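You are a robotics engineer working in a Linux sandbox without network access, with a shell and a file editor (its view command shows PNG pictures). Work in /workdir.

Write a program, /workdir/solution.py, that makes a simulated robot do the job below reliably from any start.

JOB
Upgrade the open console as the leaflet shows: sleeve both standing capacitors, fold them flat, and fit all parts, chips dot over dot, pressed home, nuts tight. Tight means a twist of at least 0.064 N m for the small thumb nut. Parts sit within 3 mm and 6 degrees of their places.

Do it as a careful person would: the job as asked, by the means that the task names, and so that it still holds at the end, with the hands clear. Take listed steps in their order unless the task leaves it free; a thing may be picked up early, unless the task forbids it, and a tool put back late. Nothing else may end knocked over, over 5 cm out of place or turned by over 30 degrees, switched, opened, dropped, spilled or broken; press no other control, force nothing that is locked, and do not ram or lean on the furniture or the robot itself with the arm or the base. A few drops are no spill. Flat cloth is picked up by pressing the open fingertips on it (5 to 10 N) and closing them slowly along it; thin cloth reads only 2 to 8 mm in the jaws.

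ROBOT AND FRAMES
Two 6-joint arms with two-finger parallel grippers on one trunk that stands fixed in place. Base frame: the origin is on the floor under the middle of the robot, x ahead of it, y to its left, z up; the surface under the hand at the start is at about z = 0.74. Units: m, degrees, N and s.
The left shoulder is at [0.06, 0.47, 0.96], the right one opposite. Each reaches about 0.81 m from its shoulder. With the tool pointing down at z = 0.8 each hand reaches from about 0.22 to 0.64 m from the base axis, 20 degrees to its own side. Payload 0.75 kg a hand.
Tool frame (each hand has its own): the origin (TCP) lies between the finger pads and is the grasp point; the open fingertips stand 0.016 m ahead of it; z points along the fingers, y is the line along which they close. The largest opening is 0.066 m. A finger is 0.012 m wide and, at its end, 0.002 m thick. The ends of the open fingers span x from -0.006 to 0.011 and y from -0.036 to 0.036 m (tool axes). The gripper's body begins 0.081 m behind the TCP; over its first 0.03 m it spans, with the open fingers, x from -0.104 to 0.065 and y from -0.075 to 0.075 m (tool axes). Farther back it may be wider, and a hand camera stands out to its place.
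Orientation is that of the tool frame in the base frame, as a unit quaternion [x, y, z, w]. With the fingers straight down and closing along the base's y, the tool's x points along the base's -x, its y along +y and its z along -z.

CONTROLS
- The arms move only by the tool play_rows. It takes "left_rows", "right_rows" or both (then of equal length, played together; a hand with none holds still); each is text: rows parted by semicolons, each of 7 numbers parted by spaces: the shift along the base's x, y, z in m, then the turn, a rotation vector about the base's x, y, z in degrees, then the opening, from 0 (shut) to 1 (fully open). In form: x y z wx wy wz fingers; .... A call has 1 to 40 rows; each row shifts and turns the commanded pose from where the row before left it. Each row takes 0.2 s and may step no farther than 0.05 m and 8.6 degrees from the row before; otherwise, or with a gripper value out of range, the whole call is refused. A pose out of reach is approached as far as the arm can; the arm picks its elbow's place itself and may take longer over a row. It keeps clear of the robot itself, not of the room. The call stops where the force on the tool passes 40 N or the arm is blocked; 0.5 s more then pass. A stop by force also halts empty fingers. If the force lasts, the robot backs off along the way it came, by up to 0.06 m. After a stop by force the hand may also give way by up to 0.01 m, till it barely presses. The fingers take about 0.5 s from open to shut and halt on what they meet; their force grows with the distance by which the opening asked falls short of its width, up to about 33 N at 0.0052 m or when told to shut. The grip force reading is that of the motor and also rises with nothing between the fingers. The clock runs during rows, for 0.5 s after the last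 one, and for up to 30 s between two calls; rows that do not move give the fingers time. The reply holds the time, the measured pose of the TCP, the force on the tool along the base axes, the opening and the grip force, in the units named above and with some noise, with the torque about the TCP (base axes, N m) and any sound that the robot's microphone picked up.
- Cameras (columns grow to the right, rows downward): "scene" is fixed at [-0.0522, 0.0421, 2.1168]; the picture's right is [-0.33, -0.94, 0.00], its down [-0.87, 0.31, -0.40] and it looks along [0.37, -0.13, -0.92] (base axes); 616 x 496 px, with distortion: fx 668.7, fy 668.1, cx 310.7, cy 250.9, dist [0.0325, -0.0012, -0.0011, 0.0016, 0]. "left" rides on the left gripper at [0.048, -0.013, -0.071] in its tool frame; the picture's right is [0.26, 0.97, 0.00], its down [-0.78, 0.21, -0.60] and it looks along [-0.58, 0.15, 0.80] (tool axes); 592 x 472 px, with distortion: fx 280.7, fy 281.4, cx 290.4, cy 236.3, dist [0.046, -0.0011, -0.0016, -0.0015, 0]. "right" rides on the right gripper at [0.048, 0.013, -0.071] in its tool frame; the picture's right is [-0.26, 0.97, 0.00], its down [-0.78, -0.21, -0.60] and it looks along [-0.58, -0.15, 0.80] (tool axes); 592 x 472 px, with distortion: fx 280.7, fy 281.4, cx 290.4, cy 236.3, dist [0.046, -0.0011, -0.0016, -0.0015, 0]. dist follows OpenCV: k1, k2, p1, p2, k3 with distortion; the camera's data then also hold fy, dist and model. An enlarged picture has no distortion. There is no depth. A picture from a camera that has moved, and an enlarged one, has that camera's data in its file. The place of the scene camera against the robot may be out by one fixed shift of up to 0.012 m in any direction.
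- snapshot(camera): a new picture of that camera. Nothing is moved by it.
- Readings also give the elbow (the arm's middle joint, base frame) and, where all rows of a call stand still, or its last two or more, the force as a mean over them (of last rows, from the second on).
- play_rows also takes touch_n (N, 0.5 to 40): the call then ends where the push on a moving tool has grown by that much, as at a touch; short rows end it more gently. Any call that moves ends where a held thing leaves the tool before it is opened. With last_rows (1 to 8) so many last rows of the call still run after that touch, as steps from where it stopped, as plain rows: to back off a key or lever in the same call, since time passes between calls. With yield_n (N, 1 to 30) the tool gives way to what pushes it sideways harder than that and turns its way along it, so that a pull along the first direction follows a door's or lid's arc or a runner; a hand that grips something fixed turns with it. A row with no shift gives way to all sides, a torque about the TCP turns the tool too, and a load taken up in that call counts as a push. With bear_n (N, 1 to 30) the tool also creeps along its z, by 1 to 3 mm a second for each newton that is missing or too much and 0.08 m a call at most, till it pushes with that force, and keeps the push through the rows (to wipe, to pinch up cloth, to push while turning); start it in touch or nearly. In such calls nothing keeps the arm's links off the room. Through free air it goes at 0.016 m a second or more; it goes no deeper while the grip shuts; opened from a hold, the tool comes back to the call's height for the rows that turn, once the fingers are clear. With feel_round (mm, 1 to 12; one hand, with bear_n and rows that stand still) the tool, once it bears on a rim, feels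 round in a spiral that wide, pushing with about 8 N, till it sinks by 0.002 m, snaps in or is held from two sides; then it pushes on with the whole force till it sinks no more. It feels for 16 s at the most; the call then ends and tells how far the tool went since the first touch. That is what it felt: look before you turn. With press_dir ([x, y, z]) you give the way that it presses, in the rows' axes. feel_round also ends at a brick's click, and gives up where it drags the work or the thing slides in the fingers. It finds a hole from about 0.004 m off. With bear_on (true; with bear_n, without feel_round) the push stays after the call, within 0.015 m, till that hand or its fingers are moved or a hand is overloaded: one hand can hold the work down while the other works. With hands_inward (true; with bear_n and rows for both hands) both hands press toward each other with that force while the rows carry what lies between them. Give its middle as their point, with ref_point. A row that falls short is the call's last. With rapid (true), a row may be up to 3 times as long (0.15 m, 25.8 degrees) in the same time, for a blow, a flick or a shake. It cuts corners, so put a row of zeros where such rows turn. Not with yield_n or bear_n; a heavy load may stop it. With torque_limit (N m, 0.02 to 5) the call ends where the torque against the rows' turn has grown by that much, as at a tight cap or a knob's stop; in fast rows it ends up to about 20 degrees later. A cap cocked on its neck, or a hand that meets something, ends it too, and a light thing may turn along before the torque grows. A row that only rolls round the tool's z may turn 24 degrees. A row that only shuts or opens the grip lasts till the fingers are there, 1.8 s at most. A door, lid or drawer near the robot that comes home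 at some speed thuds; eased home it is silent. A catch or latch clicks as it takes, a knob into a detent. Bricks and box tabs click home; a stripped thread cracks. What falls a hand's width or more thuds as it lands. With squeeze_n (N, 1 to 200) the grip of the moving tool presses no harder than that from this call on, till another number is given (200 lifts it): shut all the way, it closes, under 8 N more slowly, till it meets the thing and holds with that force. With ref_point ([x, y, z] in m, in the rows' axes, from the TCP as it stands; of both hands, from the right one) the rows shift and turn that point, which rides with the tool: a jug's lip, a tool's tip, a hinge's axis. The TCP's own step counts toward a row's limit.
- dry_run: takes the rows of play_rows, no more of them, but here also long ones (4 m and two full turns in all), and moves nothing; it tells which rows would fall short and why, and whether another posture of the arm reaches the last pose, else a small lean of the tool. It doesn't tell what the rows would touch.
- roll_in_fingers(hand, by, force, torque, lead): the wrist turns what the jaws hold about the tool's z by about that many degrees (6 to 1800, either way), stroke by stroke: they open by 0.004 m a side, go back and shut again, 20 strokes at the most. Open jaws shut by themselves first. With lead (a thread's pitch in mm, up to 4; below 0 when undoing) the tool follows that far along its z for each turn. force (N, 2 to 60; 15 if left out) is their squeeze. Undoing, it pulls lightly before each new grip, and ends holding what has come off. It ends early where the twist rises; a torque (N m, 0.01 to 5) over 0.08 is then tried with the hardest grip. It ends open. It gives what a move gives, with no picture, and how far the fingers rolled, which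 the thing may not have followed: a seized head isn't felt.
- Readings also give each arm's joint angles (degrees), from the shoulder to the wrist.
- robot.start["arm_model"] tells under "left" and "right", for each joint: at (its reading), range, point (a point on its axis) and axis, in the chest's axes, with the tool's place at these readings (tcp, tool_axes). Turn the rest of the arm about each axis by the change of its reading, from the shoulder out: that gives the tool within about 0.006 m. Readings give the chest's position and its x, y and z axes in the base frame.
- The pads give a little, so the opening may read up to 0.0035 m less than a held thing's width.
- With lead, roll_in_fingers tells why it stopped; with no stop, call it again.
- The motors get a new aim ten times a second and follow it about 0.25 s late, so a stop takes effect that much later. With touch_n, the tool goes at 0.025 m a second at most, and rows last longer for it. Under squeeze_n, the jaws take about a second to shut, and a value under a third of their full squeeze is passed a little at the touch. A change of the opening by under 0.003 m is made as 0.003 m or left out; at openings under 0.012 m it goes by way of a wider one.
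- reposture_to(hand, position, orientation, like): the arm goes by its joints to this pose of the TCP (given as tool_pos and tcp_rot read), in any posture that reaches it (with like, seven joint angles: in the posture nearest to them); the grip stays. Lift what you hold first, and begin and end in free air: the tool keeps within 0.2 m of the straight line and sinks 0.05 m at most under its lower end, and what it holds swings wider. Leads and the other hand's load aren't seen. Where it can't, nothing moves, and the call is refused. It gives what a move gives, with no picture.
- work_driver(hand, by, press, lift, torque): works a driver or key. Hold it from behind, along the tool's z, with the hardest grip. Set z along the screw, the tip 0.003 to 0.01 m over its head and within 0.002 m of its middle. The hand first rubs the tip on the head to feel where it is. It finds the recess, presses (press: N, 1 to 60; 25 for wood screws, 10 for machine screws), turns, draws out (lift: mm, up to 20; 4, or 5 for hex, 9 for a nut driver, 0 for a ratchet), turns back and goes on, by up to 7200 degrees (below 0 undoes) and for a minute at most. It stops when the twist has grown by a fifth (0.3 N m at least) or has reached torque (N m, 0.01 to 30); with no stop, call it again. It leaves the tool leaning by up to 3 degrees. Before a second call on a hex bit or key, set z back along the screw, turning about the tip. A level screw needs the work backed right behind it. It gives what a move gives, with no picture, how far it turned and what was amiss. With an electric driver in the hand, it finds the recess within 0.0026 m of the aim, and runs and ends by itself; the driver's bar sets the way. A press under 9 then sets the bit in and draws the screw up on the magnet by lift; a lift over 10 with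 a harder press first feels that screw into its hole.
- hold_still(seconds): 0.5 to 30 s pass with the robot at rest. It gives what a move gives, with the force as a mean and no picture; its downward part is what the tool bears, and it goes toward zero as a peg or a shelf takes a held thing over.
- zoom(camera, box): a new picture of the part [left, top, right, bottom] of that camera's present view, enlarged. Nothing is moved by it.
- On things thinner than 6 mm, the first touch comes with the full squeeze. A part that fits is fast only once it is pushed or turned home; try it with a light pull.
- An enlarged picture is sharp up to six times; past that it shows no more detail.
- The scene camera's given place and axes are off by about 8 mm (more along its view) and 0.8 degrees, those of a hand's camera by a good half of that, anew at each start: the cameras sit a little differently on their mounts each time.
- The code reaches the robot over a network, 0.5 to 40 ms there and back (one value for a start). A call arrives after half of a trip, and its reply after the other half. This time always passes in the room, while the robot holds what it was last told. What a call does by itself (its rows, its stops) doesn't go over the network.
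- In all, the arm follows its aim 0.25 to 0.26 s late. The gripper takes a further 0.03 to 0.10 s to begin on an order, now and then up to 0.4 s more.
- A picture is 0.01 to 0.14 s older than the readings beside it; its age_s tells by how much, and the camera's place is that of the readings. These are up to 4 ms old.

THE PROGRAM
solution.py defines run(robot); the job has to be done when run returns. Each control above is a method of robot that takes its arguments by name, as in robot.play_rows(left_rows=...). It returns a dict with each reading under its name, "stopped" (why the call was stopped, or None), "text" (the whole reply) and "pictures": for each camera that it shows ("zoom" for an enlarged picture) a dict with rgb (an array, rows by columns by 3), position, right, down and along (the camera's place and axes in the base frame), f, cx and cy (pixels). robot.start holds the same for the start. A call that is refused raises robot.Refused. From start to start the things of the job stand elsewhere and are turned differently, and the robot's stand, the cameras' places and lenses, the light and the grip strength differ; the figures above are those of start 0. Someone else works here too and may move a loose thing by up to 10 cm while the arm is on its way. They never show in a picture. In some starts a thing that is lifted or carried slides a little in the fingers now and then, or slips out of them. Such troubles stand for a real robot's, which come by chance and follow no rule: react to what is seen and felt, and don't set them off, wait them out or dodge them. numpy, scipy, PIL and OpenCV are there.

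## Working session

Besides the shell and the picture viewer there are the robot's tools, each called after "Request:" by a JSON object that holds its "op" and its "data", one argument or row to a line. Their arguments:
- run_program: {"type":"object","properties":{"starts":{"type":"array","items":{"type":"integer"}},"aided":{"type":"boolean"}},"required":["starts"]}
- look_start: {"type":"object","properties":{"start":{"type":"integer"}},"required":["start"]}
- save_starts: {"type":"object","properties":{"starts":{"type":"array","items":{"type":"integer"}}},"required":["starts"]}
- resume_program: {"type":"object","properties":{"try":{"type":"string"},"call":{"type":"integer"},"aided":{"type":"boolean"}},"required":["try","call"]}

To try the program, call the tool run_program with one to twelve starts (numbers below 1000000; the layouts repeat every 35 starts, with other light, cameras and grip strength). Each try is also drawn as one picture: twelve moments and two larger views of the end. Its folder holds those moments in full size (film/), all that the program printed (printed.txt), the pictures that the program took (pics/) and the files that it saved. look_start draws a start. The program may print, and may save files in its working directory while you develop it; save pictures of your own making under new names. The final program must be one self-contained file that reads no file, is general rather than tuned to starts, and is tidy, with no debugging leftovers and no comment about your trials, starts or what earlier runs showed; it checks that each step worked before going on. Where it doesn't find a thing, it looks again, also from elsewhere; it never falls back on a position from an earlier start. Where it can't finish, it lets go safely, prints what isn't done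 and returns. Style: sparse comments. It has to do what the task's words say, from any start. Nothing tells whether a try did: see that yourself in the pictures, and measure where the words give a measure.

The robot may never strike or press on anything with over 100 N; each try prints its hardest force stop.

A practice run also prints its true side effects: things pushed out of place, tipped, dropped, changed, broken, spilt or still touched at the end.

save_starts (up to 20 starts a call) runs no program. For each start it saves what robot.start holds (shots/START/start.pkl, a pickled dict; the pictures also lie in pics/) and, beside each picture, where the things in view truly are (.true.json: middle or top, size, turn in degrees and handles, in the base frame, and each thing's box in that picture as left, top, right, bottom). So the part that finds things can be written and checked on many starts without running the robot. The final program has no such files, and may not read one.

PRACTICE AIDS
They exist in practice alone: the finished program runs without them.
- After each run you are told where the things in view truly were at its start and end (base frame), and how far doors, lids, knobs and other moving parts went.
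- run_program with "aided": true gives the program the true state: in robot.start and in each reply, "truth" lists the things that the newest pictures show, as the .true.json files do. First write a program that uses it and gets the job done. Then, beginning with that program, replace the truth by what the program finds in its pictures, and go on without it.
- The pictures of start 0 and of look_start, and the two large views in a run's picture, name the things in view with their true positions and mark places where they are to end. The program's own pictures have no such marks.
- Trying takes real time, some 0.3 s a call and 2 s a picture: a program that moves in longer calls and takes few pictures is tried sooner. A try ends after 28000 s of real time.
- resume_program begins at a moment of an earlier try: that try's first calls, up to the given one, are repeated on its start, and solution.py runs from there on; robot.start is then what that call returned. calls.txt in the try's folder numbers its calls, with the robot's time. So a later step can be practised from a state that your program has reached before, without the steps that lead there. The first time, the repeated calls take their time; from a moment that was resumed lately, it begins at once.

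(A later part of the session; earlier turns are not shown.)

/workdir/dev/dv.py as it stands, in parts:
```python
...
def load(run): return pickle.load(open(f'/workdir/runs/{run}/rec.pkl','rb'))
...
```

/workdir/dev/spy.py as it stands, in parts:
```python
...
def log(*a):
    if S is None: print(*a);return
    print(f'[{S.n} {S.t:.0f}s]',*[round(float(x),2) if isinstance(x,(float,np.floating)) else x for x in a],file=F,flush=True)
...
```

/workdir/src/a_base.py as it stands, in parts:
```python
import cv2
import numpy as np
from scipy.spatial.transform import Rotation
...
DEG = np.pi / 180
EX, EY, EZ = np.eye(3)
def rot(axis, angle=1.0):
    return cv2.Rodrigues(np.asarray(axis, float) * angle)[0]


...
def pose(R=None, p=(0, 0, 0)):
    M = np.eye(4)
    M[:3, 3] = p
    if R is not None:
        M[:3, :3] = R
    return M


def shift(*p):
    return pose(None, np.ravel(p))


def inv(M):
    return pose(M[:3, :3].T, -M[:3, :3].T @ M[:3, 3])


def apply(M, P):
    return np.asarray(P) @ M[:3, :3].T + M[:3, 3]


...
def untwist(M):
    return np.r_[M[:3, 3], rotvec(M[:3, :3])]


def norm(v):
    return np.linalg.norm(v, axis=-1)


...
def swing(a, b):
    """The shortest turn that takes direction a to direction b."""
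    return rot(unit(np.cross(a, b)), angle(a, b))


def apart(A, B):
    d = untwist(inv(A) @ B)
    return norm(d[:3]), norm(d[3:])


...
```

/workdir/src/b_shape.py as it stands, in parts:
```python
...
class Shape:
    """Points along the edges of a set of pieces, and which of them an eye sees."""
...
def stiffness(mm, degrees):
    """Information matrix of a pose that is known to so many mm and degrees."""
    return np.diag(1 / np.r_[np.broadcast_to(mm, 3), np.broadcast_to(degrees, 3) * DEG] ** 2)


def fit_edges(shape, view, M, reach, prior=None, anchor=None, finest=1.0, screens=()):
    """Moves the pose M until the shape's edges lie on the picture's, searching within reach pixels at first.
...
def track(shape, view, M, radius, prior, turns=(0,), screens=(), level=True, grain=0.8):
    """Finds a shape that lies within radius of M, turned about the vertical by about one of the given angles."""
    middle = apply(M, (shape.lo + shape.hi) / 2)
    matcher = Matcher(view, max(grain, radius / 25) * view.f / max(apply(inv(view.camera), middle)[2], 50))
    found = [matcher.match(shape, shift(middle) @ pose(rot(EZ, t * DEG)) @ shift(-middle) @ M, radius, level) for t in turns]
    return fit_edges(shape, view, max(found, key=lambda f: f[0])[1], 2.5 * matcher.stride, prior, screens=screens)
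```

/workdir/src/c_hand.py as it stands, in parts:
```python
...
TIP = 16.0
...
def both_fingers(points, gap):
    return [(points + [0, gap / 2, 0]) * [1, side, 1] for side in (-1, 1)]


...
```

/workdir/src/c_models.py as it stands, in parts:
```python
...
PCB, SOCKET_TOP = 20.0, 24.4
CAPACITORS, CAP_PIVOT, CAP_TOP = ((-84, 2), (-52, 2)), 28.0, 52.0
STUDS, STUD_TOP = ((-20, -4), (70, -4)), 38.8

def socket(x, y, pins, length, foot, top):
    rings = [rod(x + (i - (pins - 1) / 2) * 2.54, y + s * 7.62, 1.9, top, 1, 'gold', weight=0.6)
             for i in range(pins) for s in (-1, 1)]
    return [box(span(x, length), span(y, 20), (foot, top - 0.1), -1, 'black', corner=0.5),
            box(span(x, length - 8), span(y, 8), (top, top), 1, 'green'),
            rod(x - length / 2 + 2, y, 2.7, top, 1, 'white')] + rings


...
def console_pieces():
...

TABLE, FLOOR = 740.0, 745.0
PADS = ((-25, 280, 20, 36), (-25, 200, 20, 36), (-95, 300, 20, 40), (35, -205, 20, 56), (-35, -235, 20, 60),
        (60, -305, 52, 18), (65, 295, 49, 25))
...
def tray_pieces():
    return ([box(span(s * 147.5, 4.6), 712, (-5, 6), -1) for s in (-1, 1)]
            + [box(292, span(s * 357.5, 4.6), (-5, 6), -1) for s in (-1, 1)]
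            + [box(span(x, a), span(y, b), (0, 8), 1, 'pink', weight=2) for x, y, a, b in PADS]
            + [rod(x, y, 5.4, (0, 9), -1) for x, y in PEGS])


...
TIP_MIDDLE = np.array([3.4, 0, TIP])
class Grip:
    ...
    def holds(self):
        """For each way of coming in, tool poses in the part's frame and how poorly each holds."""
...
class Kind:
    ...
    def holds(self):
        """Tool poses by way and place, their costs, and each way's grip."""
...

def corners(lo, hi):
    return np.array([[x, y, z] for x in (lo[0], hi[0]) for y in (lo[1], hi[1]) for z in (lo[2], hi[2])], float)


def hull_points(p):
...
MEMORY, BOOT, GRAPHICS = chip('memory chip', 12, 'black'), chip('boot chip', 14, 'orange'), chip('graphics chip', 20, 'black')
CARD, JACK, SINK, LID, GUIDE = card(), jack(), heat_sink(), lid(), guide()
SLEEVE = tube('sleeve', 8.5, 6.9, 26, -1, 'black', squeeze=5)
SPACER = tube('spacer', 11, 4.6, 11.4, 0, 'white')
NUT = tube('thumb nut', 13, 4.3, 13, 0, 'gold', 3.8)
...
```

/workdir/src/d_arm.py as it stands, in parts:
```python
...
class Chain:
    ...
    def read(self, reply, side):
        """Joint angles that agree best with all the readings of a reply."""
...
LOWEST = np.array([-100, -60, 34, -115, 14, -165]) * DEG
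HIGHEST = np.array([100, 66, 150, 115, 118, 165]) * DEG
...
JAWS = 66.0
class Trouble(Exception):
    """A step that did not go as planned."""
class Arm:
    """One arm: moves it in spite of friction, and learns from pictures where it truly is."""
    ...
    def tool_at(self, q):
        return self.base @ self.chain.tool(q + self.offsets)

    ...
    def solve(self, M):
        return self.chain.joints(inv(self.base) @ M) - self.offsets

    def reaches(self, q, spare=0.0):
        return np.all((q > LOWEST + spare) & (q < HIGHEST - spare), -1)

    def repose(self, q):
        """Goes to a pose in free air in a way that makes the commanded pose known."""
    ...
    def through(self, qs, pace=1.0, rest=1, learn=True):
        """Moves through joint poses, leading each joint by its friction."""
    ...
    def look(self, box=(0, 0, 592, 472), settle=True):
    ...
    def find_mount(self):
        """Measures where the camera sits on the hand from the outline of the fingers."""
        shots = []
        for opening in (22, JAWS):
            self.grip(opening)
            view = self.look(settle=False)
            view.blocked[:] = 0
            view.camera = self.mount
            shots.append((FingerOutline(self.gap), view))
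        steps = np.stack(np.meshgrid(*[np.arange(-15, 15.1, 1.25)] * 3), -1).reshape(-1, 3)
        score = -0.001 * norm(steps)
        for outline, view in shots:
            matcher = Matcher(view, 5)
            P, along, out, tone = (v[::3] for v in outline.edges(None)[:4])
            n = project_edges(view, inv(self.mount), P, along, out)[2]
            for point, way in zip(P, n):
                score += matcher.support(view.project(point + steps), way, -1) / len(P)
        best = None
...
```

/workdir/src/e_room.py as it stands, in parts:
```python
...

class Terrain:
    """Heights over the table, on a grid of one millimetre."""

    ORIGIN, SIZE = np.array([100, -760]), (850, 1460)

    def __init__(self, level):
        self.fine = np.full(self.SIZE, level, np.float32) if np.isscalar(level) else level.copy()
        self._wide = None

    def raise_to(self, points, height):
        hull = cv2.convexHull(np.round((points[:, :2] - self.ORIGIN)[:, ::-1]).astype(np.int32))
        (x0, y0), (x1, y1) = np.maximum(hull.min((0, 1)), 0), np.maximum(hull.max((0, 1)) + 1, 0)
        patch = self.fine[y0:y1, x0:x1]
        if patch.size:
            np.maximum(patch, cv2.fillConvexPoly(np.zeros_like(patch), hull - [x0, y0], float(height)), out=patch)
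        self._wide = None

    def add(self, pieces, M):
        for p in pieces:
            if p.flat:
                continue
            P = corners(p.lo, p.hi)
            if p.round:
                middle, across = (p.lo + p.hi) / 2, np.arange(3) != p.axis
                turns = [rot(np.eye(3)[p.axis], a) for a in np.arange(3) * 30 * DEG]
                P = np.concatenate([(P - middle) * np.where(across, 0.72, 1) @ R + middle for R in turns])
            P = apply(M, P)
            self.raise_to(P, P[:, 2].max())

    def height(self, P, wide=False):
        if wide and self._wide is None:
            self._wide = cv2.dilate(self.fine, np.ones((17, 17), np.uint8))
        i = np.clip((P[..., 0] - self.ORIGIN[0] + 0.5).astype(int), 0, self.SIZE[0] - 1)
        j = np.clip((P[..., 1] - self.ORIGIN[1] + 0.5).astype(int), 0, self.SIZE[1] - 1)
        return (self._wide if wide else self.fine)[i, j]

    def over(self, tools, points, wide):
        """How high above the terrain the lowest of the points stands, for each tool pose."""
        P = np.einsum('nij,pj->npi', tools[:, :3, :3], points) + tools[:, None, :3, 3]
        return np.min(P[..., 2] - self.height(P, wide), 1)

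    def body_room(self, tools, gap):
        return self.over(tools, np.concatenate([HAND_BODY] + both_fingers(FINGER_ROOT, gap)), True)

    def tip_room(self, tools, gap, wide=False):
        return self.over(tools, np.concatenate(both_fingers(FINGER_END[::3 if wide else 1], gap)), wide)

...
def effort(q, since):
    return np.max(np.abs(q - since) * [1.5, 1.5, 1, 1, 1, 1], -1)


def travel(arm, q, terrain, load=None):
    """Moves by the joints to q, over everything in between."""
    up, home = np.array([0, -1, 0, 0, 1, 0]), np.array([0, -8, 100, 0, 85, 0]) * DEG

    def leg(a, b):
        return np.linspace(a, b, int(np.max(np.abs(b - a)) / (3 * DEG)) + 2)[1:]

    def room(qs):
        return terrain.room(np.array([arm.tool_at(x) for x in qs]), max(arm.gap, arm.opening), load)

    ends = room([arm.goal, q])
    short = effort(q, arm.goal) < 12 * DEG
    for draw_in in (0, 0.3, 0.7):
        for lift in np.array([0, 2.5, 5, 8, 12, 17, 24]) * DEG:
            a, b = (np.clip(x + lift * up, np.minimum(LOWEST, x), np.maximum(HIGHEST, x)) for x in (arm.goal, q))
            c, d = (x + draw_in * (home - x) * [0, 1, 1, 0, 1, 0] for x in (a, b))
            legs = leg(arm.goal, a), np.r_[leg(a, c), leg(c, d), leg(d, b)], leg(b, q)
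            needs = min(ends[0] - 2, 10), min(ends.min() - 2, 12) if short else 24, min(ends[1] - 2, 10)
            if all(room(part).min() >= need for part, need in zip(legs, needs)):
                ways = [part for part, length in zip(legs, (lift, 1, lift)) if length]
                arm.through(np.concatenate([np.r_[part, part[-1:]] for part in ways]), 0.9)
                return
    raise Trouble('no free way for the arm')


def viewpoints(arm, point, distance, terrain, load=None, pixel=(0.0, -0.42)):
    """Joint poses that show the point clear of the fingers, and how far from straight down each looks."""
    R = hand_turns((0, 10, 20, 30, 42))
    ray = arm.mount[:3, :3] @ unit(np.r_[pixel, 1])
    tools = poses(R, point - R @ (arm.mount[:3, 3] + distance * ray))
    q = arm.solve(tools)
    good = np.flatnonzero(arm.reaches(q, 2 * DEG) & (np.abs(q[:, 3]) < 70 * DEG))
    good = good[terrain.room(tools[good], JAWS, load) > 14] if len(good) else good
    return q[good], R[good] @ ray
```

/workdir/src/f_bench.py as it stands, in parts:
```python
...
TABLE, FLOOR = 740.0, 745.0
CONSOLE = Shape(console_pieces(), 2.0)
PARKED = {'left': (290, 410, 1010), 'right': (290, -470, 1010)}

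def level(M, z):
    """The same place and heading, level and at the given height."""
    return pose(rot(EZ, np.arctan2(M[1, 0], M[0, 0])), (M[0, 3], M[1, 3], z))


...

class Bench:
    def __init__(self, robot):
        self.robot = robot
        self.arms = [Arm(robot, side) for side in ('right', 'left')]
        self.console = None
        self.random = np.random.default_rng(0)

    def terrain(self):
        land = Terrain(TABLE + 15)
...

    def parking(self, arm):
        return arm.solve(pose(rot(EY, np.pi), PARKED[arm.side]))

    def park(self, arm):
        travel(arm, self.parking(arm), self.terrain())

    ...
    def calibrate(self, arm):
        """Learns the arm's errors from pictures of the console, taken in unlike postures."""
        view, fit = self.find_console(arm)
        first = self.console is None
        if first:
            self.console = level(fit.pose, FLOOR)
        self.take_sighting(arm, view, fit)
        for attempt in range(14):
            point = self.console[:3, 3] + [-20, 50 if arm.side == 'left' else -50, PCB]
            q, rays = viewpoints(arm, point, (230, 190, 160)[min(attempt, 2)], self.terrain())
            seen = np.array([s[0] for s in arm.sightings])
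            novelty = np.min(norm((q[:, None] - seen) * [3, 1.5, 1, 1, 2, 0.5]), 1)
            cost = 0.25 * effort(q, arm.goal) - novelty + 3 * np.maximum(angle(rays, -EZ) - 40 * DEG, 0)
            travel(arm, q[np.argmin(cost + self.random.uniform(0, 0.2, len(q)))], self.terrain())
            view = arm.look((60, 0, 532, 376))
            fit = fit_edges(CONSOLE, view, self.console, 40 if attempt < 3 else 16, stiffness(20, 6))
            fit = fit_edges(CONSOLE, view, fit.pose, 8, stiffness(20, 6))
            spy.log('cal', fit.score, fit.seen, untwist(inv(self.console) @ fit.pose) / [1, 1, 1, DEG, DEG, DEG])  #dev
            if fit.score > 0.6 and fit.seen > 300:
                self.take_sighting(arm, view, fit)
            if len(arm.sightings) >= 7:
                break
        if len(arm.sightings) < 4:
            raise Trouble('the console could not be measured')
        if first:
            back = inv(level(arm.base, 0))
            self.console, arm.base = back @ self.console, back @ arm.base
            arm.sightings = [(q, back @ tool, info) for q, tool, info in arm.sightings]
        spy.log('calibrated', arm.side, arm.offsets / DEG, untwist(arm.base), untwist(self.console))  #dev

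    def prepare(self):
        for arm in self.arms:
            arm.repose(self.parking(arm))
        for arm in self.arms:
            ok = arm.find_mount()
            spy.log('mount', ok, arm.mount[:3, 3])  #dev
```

```bash
cd /workdir; sed -i 's/np.arange(-15, 15.1, 1.25)/np.arange(-24, 24.1, 1.5)/' src/d_arm.py
python3 - <<'E'
s=open('/workdir/src/e_room.py').read()
a=s.index("def corners");b=s.index("class Terrain");s=s[:a]+s[b:]
a=s.index("            if p.flat:\n                continue");b=s.index("    def height")
s=s[:a]+"""            if not p.flat:
                P = apply(M, hull_points(p))
                self.raise_to(P, P[:, 2].max())

"""+s[b:]
s=s.replace("""        P = np.einsum('nij,pj->npi', tools[:, :3, :3], points) + tools[:, None, :3, 3]
        return np.min(P[..., 2] - self.height(P, wide), 1)
""","""        lowest, points = np.zeros(len(tools)), np.c_[points, np.ones(len(points))].astype(np.float32)
        for k in range(0, len(tools), 200):
            P = points @ np.swapaxes(tools[k:k + 200, :3], 1, 2).astype(np.float32)
            lowest[k:k + 200] = np.min(P[..., 2] - self.height(P, wide), 1)
        return lowest
""")
a=s.index("def travel");b=s.index("def viewpoints")
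s=s[:a]+'''def travel(arm, q, terrain, load=None):
    """Moves by the joints to q, over everything in between."""
    up, home = np.array([0, -1, 0, 0, 1, 0]), np.array([0, -8, 100, 0, 85, 0]) * DEG

    def leg(a, b, step):
        return np.linspace(a, b, int(np.max(np.abs(b - a)) / (step * DEG)) + 2)[1:]

    def room(qs):
        return terrain.room(np.array([arm.tool_at(x) for x in qs]), max(arm.gap, arm.opening), load)

    def rows(a, b):
        tools = [arm.chain.tool(x) for x in [a, *leg(a, b, 3)]]
        steps = np.array([apart(A, B) for A, B in zip(tools, tools[1:])]) / [46, 8 * DEG]
        return np.linspace(a, b, int(steps.max() * len(steps)) + 2)[1:]

    if arm.adrift and room([arm.q])[0] > 60:
        arm.repose(arm.q)
    ends = room([arm.goal, q])
    short = effort(q, arm.goal) < 12 * DEG
    needs = min(ends[0] - 2, 10), min(ends.min() - 2, 12) if short else 24, min(ends[1] - 2, 10)
    for draw_in in (0, 0.3, 0.7):
        for lift in np.array([0, 2.5, 5, 8, 12, 17, 24]) * DEG:
            a, b = (np.clip(x + lift * up, np.minimum(LOWEST, x), np.maximum(HIGHEST, x)) for x in (arm.goal, q))
            c, d = (x + draw_in * (home - x) * [0, 1, 1, 0, 1, 0] for x in (a, b))
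            stops = arm.goal, a, c, d, b, q
            legs = [(x, y, needs[k]) for x, y, k in zip(stops, stops[1:], (0, 1, 1, 1, 2)) if k == 1 or lift]
            if all(room(leg(x, y, 2)).min() >= need for x, y, need in legs):
                ways = [rows(x, y) for x, y, _ in legs if np.any(x != y)]
                arm.through([x for way in ways for x in (*way, way[-1])])
                return
    raise Trouble('no free way for the arm')


'''+s[b:]
open('/workdir/src/e_room.py','w').write(s)

s=open('/workdir/src/f_bench.py').read()
s=s.replace("TABLE, FLOOR = 740.0, 745.0\n","").replace("CONSOLE = Shape(console_pieces(), 2.0)\n","CONSOLE, TRAY = Shape(console_pieces(), 2.0), Shape(tray_pieces(), 4.0)\n")
a=s.index("class Bench");b=s.index("    def parking")
s=s[:a]+'''def placed(piece, M):
    """A copy of the piece, moved by a pose that keeps its sides about parallel to the axes."""
    R, moved = np.round(M[:3, :3]), copy.copy(piece)
    middle, half = apply(M, (piece.lo + piece.hi) / 2), np.abs(R) @ (piece.hi - piece.lo) / 2
    moved.lo, moved.hi = middle - half, middle + half
    moved.axis = int(np.argmax(np.abs(R[:, piece.axis])))
    moved.facing = piece.facing * int(R[moved.axis, piece.axis])
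    return moved


class Part:
    """A part and where it lies; once it is fitted, seat is its pose on the console."""

    def __init__(self, kind, M):
        self.kind, self.pose, self.seat = kind, M, None

    @property
    def middle(self):
        return apply(self.pose, self.kind.middle)


class Bench:
    """What is known of the bench, and how the arms are measured against it."""

    def __init__(self, robot):
        self.robot = robot
        self.arms = [Arm(robot, side) for side in ('right', 'left')]
        self.console = self.tray = None
        self.parts, self.folded, self.clutter, self.surveyed = [], [False, False], [], False
        self.random = np.random.default_rng(0)
        self._board = None, None

    def fitted(self):
        return [p for p in self.parts if p.seat is not None]

    def set_console(self, M):
        self.console = level(M, FLOOR)
        for part in self.fitted():
            part.pose = self.console @ part.seat

    def capacitor(self, k):
        """The pose on the console of a capacitor's pivot, with z along the capacitor."""
        return pose(rot(EX, np.pi / 2 * self.folded[k]), (*CAPACITORS[k], CAP_PIVOT))

    def board(self):
        """The console with all that is fitted, as one shape."""
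        state = [p.seat.tobytes() for p in self.fitted()] + self.folded
        if state != self._board[0]:
            pieces = CONSOLE.pieces + [placed(CAPACITOR, self.capacitor(k)) for k in (0, 1)]
            for part in self.fitted():
                pieces += [placed(p, part.seat) for p in part.kind.shape.pieces if p.weight >= 0.5]
            for p in pieces[len(CONSOLE.pieces):]:
                p.weight *= 0.3
            self._board = state, Shape(pieces, 2.0)
        return self._board[1]

    def terrain(self, without=()):
        land = Terrain(TABLE)
        x, y = (455, -50) if self.tray is None else self.tray[:2, 3]
        unsure = 50 * (self.tray is None)
        for lo, hi in (((0, -190), (175, 190)), ((0, -800), (950, y - 535)), ((x - 75 - unsure, y + 555 - unsure), (950, 800))):
            land.raise_to(corners((*lo, 0), (*hi, 0)), 2000)
        for rise in range(0, 330, 10):
            land.raise_to(corners((x + 162 - unsure + 0.25 * rise, y - 350, 0), (950, y + 240, 0)), TABLE + rise + 10)
        land.raise_to(corners((x + 175, y + 370, 0), (950, 800, 0)), TABLE + 50)
        if not self.surveyed:
            land.raise_to(corners((190, -800, 0), (950, 800, 0)), FLOOR + 35)
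            land.raise_to(corners((x - 150, y - 210, 0), (950, y + 190, 0)), FLOOR + 62)
            return land
        land.add([box(300, 720, (-5, 0))] + TRAY.pieces, self.tray)
        land.add([box(262, 172, (0, PCB + 2.6))] + CONSOLE.pieces, self.console)
        for k in (0, 1):
            land.add([CAPACITOR, LEAD], self.console @ self.capacitor(k))
        for part in self.parts:
            if part not in without:
                land.add(part.kind.hull, part.pose)
        for points in self.clutter:
            land.raise_to(points, points[:, 2].max())
        return land

'''+s[b:]
a=s.index("            fit = fit_edges(CONSOLE, view, self.console, 40");b=s.index("            spy.log('cal'")
s=s[:a]+'''            wide = len(arm.sightings) < 4
            fit = track(CONSOLE, view, self.console, 45 if wide else 15, stiffness(20, 6), (-4, 0, 4) if wide else (0,))
            fit = fit_edges(CONSOLE, view, fit.pose, 8, stiffness(20, 6))
'''+s[b:]
s=s.replace("self.random.uniform(0, 0.2, len(q)))], self.terrain())\n            view = arm.look((60","self.random.uniform(0, 0.2 + 0.3 * misses, len(q)))], self.terrain())\n            view = arm.look((60")
s=s.replace("        for attempt in range(14):\n","        for attempt in range(14):\n            misses = attempt + 1 - len(arm.sightings)\n")
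a=s.index("        if first:\n            back");
s=s[:a]+'''        spy.log('calibrated', arm.side, arm.offsets / DEG, untwist(arm.base), untwist(self.console))  #dev

    def square_up(self):
        """Shifts and turns all that is known so that the measured shoulders lie where the robot has them."""
        true = np.array([arm.chain.shoulder for arm in self.arms])
        seen = np.array([apply(arm.base, arm.chain.shoulder) for arm in self.arms])
        back = shift(true.mean(0) * [1, 1, 0]) @ pose(swing((seen[1] - seen[0]) * [1, 1, 0], true[1] - true[0]))
        back = back @ shift(-seen.mean(0) * [1, 1, 0])
        self.console = back @ self.console
        for arm in self.arms:
            arm.base, arm.sightings = back @ arm.base, [(q, back @ tool, info) for q, tool, info in arm.sightings]
        spy.log('square', norm(seen[1] - seen[0]), untwist(self.console))  #dev

    def prepare(self):
        for arm in self.arms:
            arm.repose(self.parking(arm))
        for arm in self.arms:
            for turn in (0, 25, -25, 50):
                if turn:
                    travel(arm, self.parking(arm) + [0, 0, 0, 0, 0, turn * DEG], self.terrain())
                if arm.find_mount():
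                    break
        for arm in self.arms:
            self.calibrate(arm)
            self.park(arm)
        self.square_up()
'''
open('/workdir/src/f_bench.py','w').write(s)
s=open('/workdir/src/a_base.py').read().replace("import cv2\n","import copy\n\nimport cv2\n");open('/workdir/src/a_base.py','w').write(s)
s=open('/workdir/src/c_models.py').read().replace("\n\ndef socket(","""CAPACITOR = rod(0, 0, 6, (39.5 - CAP_PIVOT, CAP_TOP - CAP_PIVOT), weight=0.5)
LEAD = rod(0, 0, 2, (0, 60 - CAP_PIVOT))


def socket(""",1);open('/workdir/src/c_models.py','w').write(s)
E
cat > src/g_plan.py <<'E'
from f_bench import *


# ---------------------------------------------------------------- choosing how to hold a part

TIP_CORNERS = np.array([[x, y, TIP] for x in (-2, 8.8) for y in (0, 2)])
HAND_OUTLINE = np.concatenate([corners((-38, -75, -111), (38, 75, -79)), corners((-106, -24, -140), (-45, 24, -93)),
                               corners((38, -28, -95), (62, 28, -66)), corners((-42, -42, -240), (42, 42, -130))])
MARGINS = ((5.0, 0.0), (3.0, 0.25), (1.6, 0.7))


def hand_cost(arm, tools, terrain, gap, rise=30.0, lean_cost=0.7):
    """How awkward each tool pose is, coming down from above; infinite where it can't be done."""
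    cost = np.full(len(tools), np.inf)
    lean = np.arccos(np.clip(-tools[:, 2, 2], -1, 1))
    k = np.flatnonzero(lean < 72 * DEG)
    q, raised = arm.solve(tools[k]), arm.solve(shift(0, 0, rise) @ tools[k])
    fine = arm.reaches(q, 0.5 * DEG) & arm.reaches(raised, 0.5 * DEG)
    k, q = k[fine], q[fine]
    fine = terrain.over(tools[k], HAND_OUTLINE, True) > 4
    k, q = k[fine], q[fine] / DEG
    room = terrain.body_room(tools[k], gap)
    strain = (np.maximum(56 - q[:, 2], 0) / 24) ** 2 + (np.maximum(np.abs(q[:, 3]) - 50, 0) / 60) ** 2
    strain += (np.maximum(32 - q[:, 4], 0) / 18) ** 2 + (np.maximum(np.abs(q[:, 5]) - 120, 0) / 80) ** 2
    cost[k] = np.where(room > 4, strain + lean_cost * (lean[k] / (45 * DEG)) ** 2 + 3 / np.maximum(room, 1), np.inf)
    return cost


class Chances:
    """The cost of each hold on a part at one pose, and which of its like poses and which opening that takes."""

    def __init__(self, arm, kind, M, terrain, seat=False, floor=None, lean_cost=0.7):
        G, poor, grips = kind.holds()
        widths = np.array([(g.hi - g.lo)[g.axis] for g in grips])
        likes = M @ kind.likes[::1 if floor is None or not kind.round else 2]
        self.pose, self.likes = M, likes
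        self.cost = np.full(poor.shape, np.inf)
        self.like, self.margin = np.zeros(poor.shape, int), np.zeros(poor.shape)
        for width in np.unique(widths):
            ways = np.flatnonzero((widths == width) & [g.fits or not seat for g in grips])
            tools = (likes[:, None] @ G[ways, 4]).reshape(-1, 4, 4)
            coarse = hand_cost(arm, tools, terrain, min(width + 10, JAWS), lean_cost=lean_cost)
            coarse = (coarse + 3 * np.abs(tools[:, 2, 1]) * kind.round).reshape(len(likes), -1)
            for rank in np.argsort(coarse, 0)[:1 if floor is not None else 10]:
                use = np.isfinite(coarse[rank, np.arange(len(ways))])
                if use.any():
                    self._weigh(ways[use], rank[use], coarse[rank[use], np.flatnonzero(use)], G, width, terrain, floor)

    def _weigh(self, ways, like, coarse, G, width, terrain, floor):
        tools = (self.likes[like][:, None] @ G[ways]).reshape(-1, 4, 4)
        if floor is not None:
            tips = np.concatenate(both_fingers(TIP_CORNERS, width + 10))
            rooms = [np.min(tools[:, 2, :3] @ tips.T, 1) + tools[:, 2, 3] - floor]
        else:
            swept = [terrain.tip_room(tools, min(width + 2 * m, JAWS)) for m in (0, 1.6, 3.2, 5, 6.6)]
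            rooms = [np.min(swept[:n], 0) for n in (5, 4, 3)]
        for room, (margin, extra) in zip(rooms, MARGINS):
            cost = np.where(room > 0.25, extra + 0.3 / np.maximum(room, 0.1) ** 1.5, np.inf).reshape(len(ways), -1)
            cost = cost + coarse[:, None]
            better = cost < self.cost[ways]
            for mine, new in ((self.cost, cost), (self.like, like[:, None]), (self.margin, margin)):
                mine[ways] = np.where(better, new, mine[ways])


class Move:
    """One hold on a part, from where it lies to its seat or to a free spot."""

    def __init__(self, arm, kind, start, end, index, final):
        G, _, grips = kind.holds()
        self.arm, self.hold, self.final = arm, G[index], final
        self.axis = grips[index[0]].axis
        self.width = (grips[index[0]].hi - grips[index[0]].lo)[self.axis]
        self.like = inv(start.pose) @ start.likes[start.like[index]]
        self.target = end.likes[end.like[index]]
        self.openings = [min(self.width + 2 * c.margin[index], JAWS) for c in (start, end)]


def free_spots(terrain, tray, radius):
    """Level places with nothing near, and their heights."""
    grid = np.stack(np.meshgrid(np.arange(200, 640, 2.0), np.arange(-520, 440, 2.0), indexing='ij'), -1)
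    height = terrain.height(grid)
    on_table = grid[..., 0] > tray[0, 3] - 186
    room = np.max([2 * cv2.distanceTransform(((height == z) & on_table).astype(np.uint8), cv2.DIST_L2, 5)
                   for z in (FLOOR, TABLE)], 0)
    spots = []
    for wish in ((330, 0), (340, 130), (340, -140), (400, 230), (400, -260)):
        cost = norm(grid - wish) + 25 * (height == TABLE) + 4 * np.maximum(radius + 22 - room, 0)
        i, j = np.unravel_index(np.argmin(np.where(room > radius + 7, cost, np.inf)), cost.shape)
        if room[i, j] > radius + 7 and all(norm(grid[i, j] - s[:2]) > 30 for s in spots):
            spots.append(np.r_[grid[i, j], height[i, j]])
    return spots


def plan(bench, part, seat, barred=(), lean_cost=0.7):
    """The first move of the cheapest way to the seat; with no seat, a move to a free spot."""
    kind, terrain = part.kind, bench.terrain([part])
    G, poor, _ = kind.holds()
    starts = [Chances(arm, kind, part.pose, terrain) for arm in bench.arms]
    for start, arm in zip(starts, bench.arms):
        for side, tool in barred:
            near = np.einsum('ij,...ij', tool[:3, :3], start.likes[start.like][..., :3, :3] @ G[..., :3, :3]) > 2.9
            start.cost = start.cost + 1.5 * near * (side == arm.side)
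    ends = [] if seat is None else [Chances(arm, kind, seat, terrain, True, lean_cost=lean_cost) for arm in bench.arms]
    choices = [(starts[a].cost + poor + end.cost, a, end, True) for a, end in enumerate(ends)]
    if min([c[0].min() for c in choices], default=np.inf) > 4.0:
        spots = free_spots(terrain, bench.tray, kind.radius)
        stages = [[Chances(arm, kind, M, terrain, floor=spot[2]) for arm in bench.arms] for spot in spots
                  for rest in kind.rests for turn in range(1 if kind.round and abs(rest[2, 2]) > 0.9 else 12)
                  for M in [pose(rot(EZ, turn * 30 * DEG), spot) @ rest]]
        costs = np.array([[c.cost for c in stage] for stage in stages]).reshape(-1, 2, *poor.shape)
        left = np.zeros(len(stages))
        if ends:
            onward = direct = np.array([end.cost for end in ends])
            for _ in range(3):
                left = 1.2 + np.min(costs + poor + onward, (1, 2, 3))
                onward = np.minimum(direct, np.min(costs + left[:, None, None, None], 0, initial=np.inf))
        choices += [(starts[a].cost + poor + stage[a].cost + rest, a, stage[a], False)
                    for stage, rest in zip(stages, left) for a in (0, 1)]
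    cost, a, end, final = min(choices, key=lambda c: c[0].min(), default=(np.array(np.inf), 0, None, False))
    if not np.isfinite(cost.min()):
        raise Trouble(f'no way to hold the {kind.name}')
    index = np.unravel_index(np.argmin(cost), cost.shape)
    spy.log('plan', kind.name, bench.arms[a].side, 'final' if final else 'stage', cost.min(), starts[a].cost[index], poor[index], end.cost[index], 'tip', apply(G[index], TIP_MIDDLE), 'z', G[index][:3, 2], 'y', G[index][:3, 1])  #dev
    return Move(bench.arms[a], kind, starts[a], end, index, final)
E
cat > dev/aid.py <<'E'
import sys; sys.path[:0]=['/workdir/dev','/workdir/src']
from g_plan import *
import json,pickle
NAMES={'shrink sleeve':SLEEVE,'boot chip':BOOT,'static memory chip':MEMORY,'nylon spacer':SPACER,'upgrade card':CARD,'small thumb nut':NUT,'graphics chip':GRAPHICS,'modulator lid':LID,'heat sink':SINK,'jack block':JACK,'cartridge guide':GUIDE}
def guesses(t):
    k=NAMES[t['name']];c=np.array(t['centre'])*1000;tl=t['tilt']*DEG
    Rs=[rot(EZ,t['yaw']*DEG)] if tl==0 else [rot(EZ,(t['yaw']+d)*DEG)@rot(ax,s*tl) for d in(0,90,180,270) for ax in(EX,EY) for s in(-1,1)]
    return [pose(R,c-R@k.middle) for R in Rs]
E
grep -n "tilt" shots/5/pics/000_scene.true.json | head -3; ls shots/5 shots/5/pics; python3 -c "
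import json;print(json.load(open('shots/5/pics/000_scene.true.json')))" | cut -c1-1500
```

```text
1:{"time_s": 0.0, "things": [{"name": "open console", "centre": [0.475, -0.05, 0.766], "size": [0.262, 0.172, 0.042], "yaw": -90.0, "tilt": 0, "foot_top_z": [0.745, 0.787], "box": [213, 148, 336, 272]}, {"name": "shrink sleeve", "centre": [0.269, 0.058, 0.744], "size": [0.008, 0.008, 0.026], "yaw": -140.0, "tilt": 90, "foot_top_z": [0.74, 0.748], "box": [312, 294, 324, 298]}, {"name": "shrink sleeve", "centre": [0.307, 0.375, 0.744], "size": [0.008, 0.008, 0.026], "yaw": -85.0, "tilt": 90, "foot_top_z": [0.74, 0.748], "box": [212, 397, 222, 410]}, {"name": "nylon spacer", "centre": [0.331, -0.118, 0.751], "size": [0.011, 0.011, 0.011], "yaw": 137.0, "tilt": 0, "foot_top_z": [0.745, 0.756], "box": [339, 218, 344, 224]}, {"name": "nylon spacer", "centre": [0.519, -0.321, 0.751], "size": [0.011, 0.011, 0.011], "yaw": 14.0, "tilt": 0, "foot_top_z": [0.745, 0.756], "box": [324, 114, 329, 120]}, {"name": "heat sink", "centre": [0.52, 0.155, 0.757], "size": [0.026, 0.016, 0.025], "yaw": -90.0, "tilt": 0, "foot_top_z": [0.745, 0.77], "box": [197, 257, 212, 273]}, {"name": "cartridge guide", "centre": [0.555, -0.26, 0.758], "size": [0.072, 0.022, 0.026], "yaw": -90.0, "tilt": 0, "foot_top_z": [0.745, 0.771], "box": [288, 111, 312, 141]}, {"name": "static memory chip", "centre": [0.399, 0.151, 0.749], "size": [0.032, 0.016, 0.008], "yaw": 139.0, "tilt": 0, "foot_top_z": [0.745, 0.753], "box": [243, 288, 252, 302]}, {"name": "static memory chip", "centre": [0.387, 0.332, 0.744], "size": [0.032, 0.016, 0.008], "yaw": 14.0, "tilt": 180, "foot_top_z": [0.74, 0.748], "box": [193, 359, 209, 371]}, {"name": "boot chip", "centre": [0.288, 0.254, 0.748], "size": [0.037, 0.016, 0.008], "yaw":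 109.0, "tilt": 90, "foot_top_z": [0.74, 0.756]}, {"name": "upgrade card", "centre": [0.385, -0.321, 0.753], "size": [0.108, 0.04, 0.016], "yaw": -68.0, "tilt": 0, "foot_top_z": [0.745, 0.761], "box": [358, 124, 383, 166]}, {"name": "small thumb nut", "centre": [0.323, -0.302, 0.751], "size": [0.013, 0.013, 0.013], "yaw": -30.0, "tilt": 0, "foot_top_z": [0.745, 0.758], "box": [385, 162, 391, 168]}, {"name": "small thumb nut", "centre": [0.498, -0.42, 0.747], "size": [0.013, 0.013, 0.013], "yaw": 14.0, "tilt": 0, "foot_top_z": [0.74, 0.753], "box": [354, 90, 359, 98]}, {"name": "graphics chip", "centre": [0.278, -0.173, 0.744], "size": [0.053, 0.016, 0.008], "yaw": 94.0, "tilt": 0, "foot_top_z": [0.74, 0.748], "box": [365, 206, 381, 227]}, {"name": "modulator lid", "centre": [0.52, 0.245, 0.757], "size": [0.031, 0.055, 0.01], "yaw": -90.0, "tilt": 0, "foot_top_z": [0.752, 0.762], "box": [166, 285, 193, 309]}, {"name": "jack block", "centre": [0.574, -0.437, 0.749], "size": [0.026, 0.054, 0.027], "yaw": -62.0, "tilt": 39, "foot_top_z": [0.73, 0.767], "box": [325, 67, 347, 81]}]}
shots/5:
pics
start.pkl

shots/5/pics:
000_left.json
000_left.png
000_left.true.json
000_right.json
000_right.png
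000_right.true.json
000_scene.json
000_scene.png
000_scene.true.json
{'time_s': 0.0, 'things': [{'name': 'open console', 'centre': [0.475, -0.05, 0.766], 'size': [0.262, 0.172, 0.042], 'yaw': -90.0, 'tilt': 0, 'foot_top_z': [0.745, 0.787], 'box': [213, 148, 336, 272]}, {'name': 'shrink sleeve', 'centre': [0.269, 0.058, 0.744], 'size': [0.008, 0.008, 0.026], 'yaw': -140.0, 'tilt': 90, 'foot_top_z': [0.74, 0.748], 'box': [312, 294, 324, 298]}, {'name': 'shrink sleeve', 'centre': [0.307, 0.375, 0.744], 'size': [0.008, 0.008, 0.026], 'yaw': -85.0, 'tilt': 90, 'foot_top_z': [0.74, 0.748], 'box': [212, 397, 222, 410]}, {'name': 'nylon spacer', 'centre': [0.331, -0.118, 0.751], 'size': [0.011, 0.011, 0.011], 'yaw': 137.0, 'tilt': 0, 'foot_top_z': [0.745, 0.756], 'box': [339, 218, 344, 224]}, {'name': 'nylon spacer', 'centre': [0.519, -0.321, 0.751], 'size': [0.011, 0.011, 0.011], 'yaw': 14.0, 'tilt': 0, 'foot_top_z': [0.745, 0.756], 'box': [324, 114, 329, 120]}, {'name': 'heat sink', 'centre': [0.52, 0.155, 0.757], 'size': [0.026, 0.016, 0.025], 'yaw': -90.0, 'tilt': 0, 'foot_top_z': [0.745, 0.77], 'box': [197, 257, 212, 273]}, {'name': 'cartridge guide', 'centre': [0.555, -0.26, 0.758], 'size': [0.072, 0.022, 0.026], 'yaw': -90.0, 'tilt': 0, 'foot_top_z': [0.745, 0.771], 'box': [288, 111, 312, 141]}, {'name': 'static memory chip', 'centre': [0.399, 0.151, 0.749], 'size': [0.032, 0.016, 0.008], 'yaw': 139.0, 'tilt': 0, 'foot_top_z': [0.745, 0.753], 'box': [243, 288, 252, 302]}, {'name': 'static memory chip', 'centre': [0.387, 0.332, 0.744], 'size': [
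```

```bash
cd /workdir; cat >> src/c_models.py <<'E'

STEPS = ([(SLEEVE, (*at, CAP_PIVOT)) for at in CAPACITORS]
         + [(BOOT, (28, -56, 19.8)), (MEMORY, (-30, -56, 19.8)), (MEMORY, (-84, -56, 19.8))]
         + [(SPACER, (*at, PCB)) for at in STUDS] + [(CARD, (25, -4, 21))] + [(NUT, (*at, 33)) for at in STUDS]
         + [(GRAPHICS, (25, -4, 32.8)), (LID, (-102, 42, 32.5)), (SINK, (-52, 58, 22.6)),
            (JACK, (104, 40, 22.1)), (GUIDE, (24, 56, PCB))])
E
cat >> dev/aid.py <<'E'
def offline(s,drag=(0,0)):
    class R: start=pickle.load(open(f'/workdir/shots/{s}/start.pkl','rb'))
    b=Bench(R);T={}
    for c in('scene','left','right'):
        for t in json.load(open(f'/workdir/shots/{s}/pics/000_{c}.true.json'))['things']: T[t['name'],tuple(t['centre'])]=t
    for t in T.values():
        if t['name'] in NAMES:
            k=NAMES[t['name']];G=guesses(t)
            if k is JACK and t['tilt']: G=[M for M in G if (M[2,0]>.9 if t['tilt']==90 else M[2,0]<-.3)] or G
            elif t['tilt']==90 and k is not SLEEVE: G=[M for M in G if abs(M[2,1])>.9]
            b.parts.append(Part(k,G[0]));b.parts[-1].t=t
            if k is LID: b.tray=shift(*(np.array(t['centre'][:2])*1000-[65,295]),FLOOR)
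        elif 'console' in t['name']: b.console=pose(rot(EZ,t['yaw']*DEG),np.r_[np.array(t['centre'][:2])*1000+drag,FLOOR])
    b.surveyed=True
    return b
E
cat > dev/t10.py <<'E'
from aid import *
import time
np.set_printoptions(precision=2,suppress=True,linewidth=200)
verbose=len(sys.argv)==2
if not verbose: spy.log=lambda *a:None
for s in map(int,sys.argv[1:]):
    b=offline(s);out=[];t0=time.time()
    for i,(k,at) in enumerate(STEPS):
        if i==2: b.folded=[True,True]
        P=[p for p in b.parts if p.kind is k and p.seat is None]
        if not P: out.append('?');continue
        p=P[0];o=''
        try:
            for n in range(5):
                m=plan(b,p,b.console@shift(at));o+=m.arm.side[0];p.pose=m.target
                if m.final: break
        except Trouble as e: o+='X'
        p.seat=shift(at);p.pose=b.console@p.seat;out.append(o)
    print(s,b.console[:2,3],round(np.arctan2(b.console[1,0],b.console[0,0])/DEG),' '.join(f'{k.name[:2]}:{o}' for (k,_),o in zip(STEPS,out)),round(time.time()-t0),flush=True)
E
cd dev; OMP_NUM_THREADS=1 python3 t10.py 5
```

```text
plan sleeve right final 2.9413415631183124 0.8778310230179684 0.4891760202338404 1.5743345198665035 tip [-0.41  0.   12.77] z [-0.87  0.   -0.5 ] y [-0. -1. -0.]
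plan sleeve left final 2.8755767434767594 0.8823671133821485 0.8589318402244555 1.1342777898701555 tip [-0.39  0.   13.3 ] z [ 0.79  0.   -0.61] y [0. 1. 0.]
plan boot chip left stage 7.4393785262442975 0.11305279190093238 0.5098773432904754 0.10646565531809514 tip [ 0.   -1.55  6.1 ] z [0.   0.99 0.13] y [1. 0. 0.]
plan boot chip left stage 5.815176176067242 1.2394943470713775 0.598068451354747 1.8810125472882862 tip [ 0.   -0.14  6.44] z [ 0.    0.71 -0.71] y [-1. -0. -0.]
plan boot chip right final 0.8966008981413085 0.16166410303289644 0.4565865727476839 0.27835022236072815 tip [0.  0.  5.8] z [ 0.  0. -1.] y [-0. -1. -0.]
plan memory chip left final 1.6776464133635285 0.13101072263591812 0.8833780117573152 0.6632576789702952 tip [-0.18  0.    6.61] z [ 0.13  0.   -0.99] y [-0. -1. -0.]
plan spacer right final 0.8686318831300608 0.1770303787048249 0.4884148784467866 0.20318662597844933 tip [0.46 0.   7.43] z [-0.26  0.   -0.97] y [-0. -1. -0.]
plan spacer right final 0.8001211418281634 0.12213355151860408 0.5185057408850182 0.15948184942454116 tip [-0.03  0.    5.95] z [ 0.13  0.   -0.99] y [0. 1. 0.]
plan upgrade card right final 0.7092128294785502 0.12131403863894179 0.457477347262472 0.13042144357713648 tip [13.61  0.    6.55] z [-0.13  0.   -0.99] y [-0. -1. -0.]
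plan thumb nut right final 0.8222509662793996 0.17055876005983453 0.46640223462266767 0.18528997159689745 tip [-0.19  0.    7.69] z [-0.26  0.   -0.97] y [0. 1. 0.]
plan thumb nut right final 0.7762688963718378 0.11007400220961 0.5660186479144339 0.10017624624779403 tip [-0.11  0.    7.55] z [-0.13  0.   -0.99] y [-0. -1. -0.]
plan graphics chip right final 0.9389157104051867 0.11238643798536219 0.4565865727476839 0.36994269967214066 tip [0.  0.  5.8] z [ 0.  0. -1.] y [0. 1. 0.]
plan modulator lid left final 0.742894147415599 0.17026743888751716 0.14277152809026214 0.4298551804378196 tip [0.   0.63 2.76] z [ 0.    0.26 -0.97] y [1. 0. 0.]
plan heat sink left final 1.5074371710354237 0.383059527314736 0.1366886489138033 0.9876889948068844 tip [ 0.    2.22 16.34] z [ 0.   -0.5  -0.87] y [-1. -0. -0.]
plan jack block right stage 2.8427647444438744 0.41482393100546966 0.14277152809026214 0.3678665993563313 tip [-0.97  0.   16.4 ] z [ 0.92  0.   -0.38] y [-0. -1. -0.]
plan jack block right final 0.7173027262175893 0.4283621535990136 0.13499375031248437 0.1539468223060913 tip [-0.14  0.   17.09] z [ 0.13  0.   -0.99] y [0. 1. 0.]
plan cartridge guide right final 0.7247221018495207 0.24795017497789862 0.13499375031248437 0.34177817655913767 tip [ 0.9   0.   16.34] z [-0.26  0.   -0.97] y [0. 1. 0.]
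5 [475. -50.] -90 sl:r sl:l bo:llr me:l me:X sp:r sp:r up:r th:r th:r gr:r mo:l he:l ja:rr ca:r 22
```

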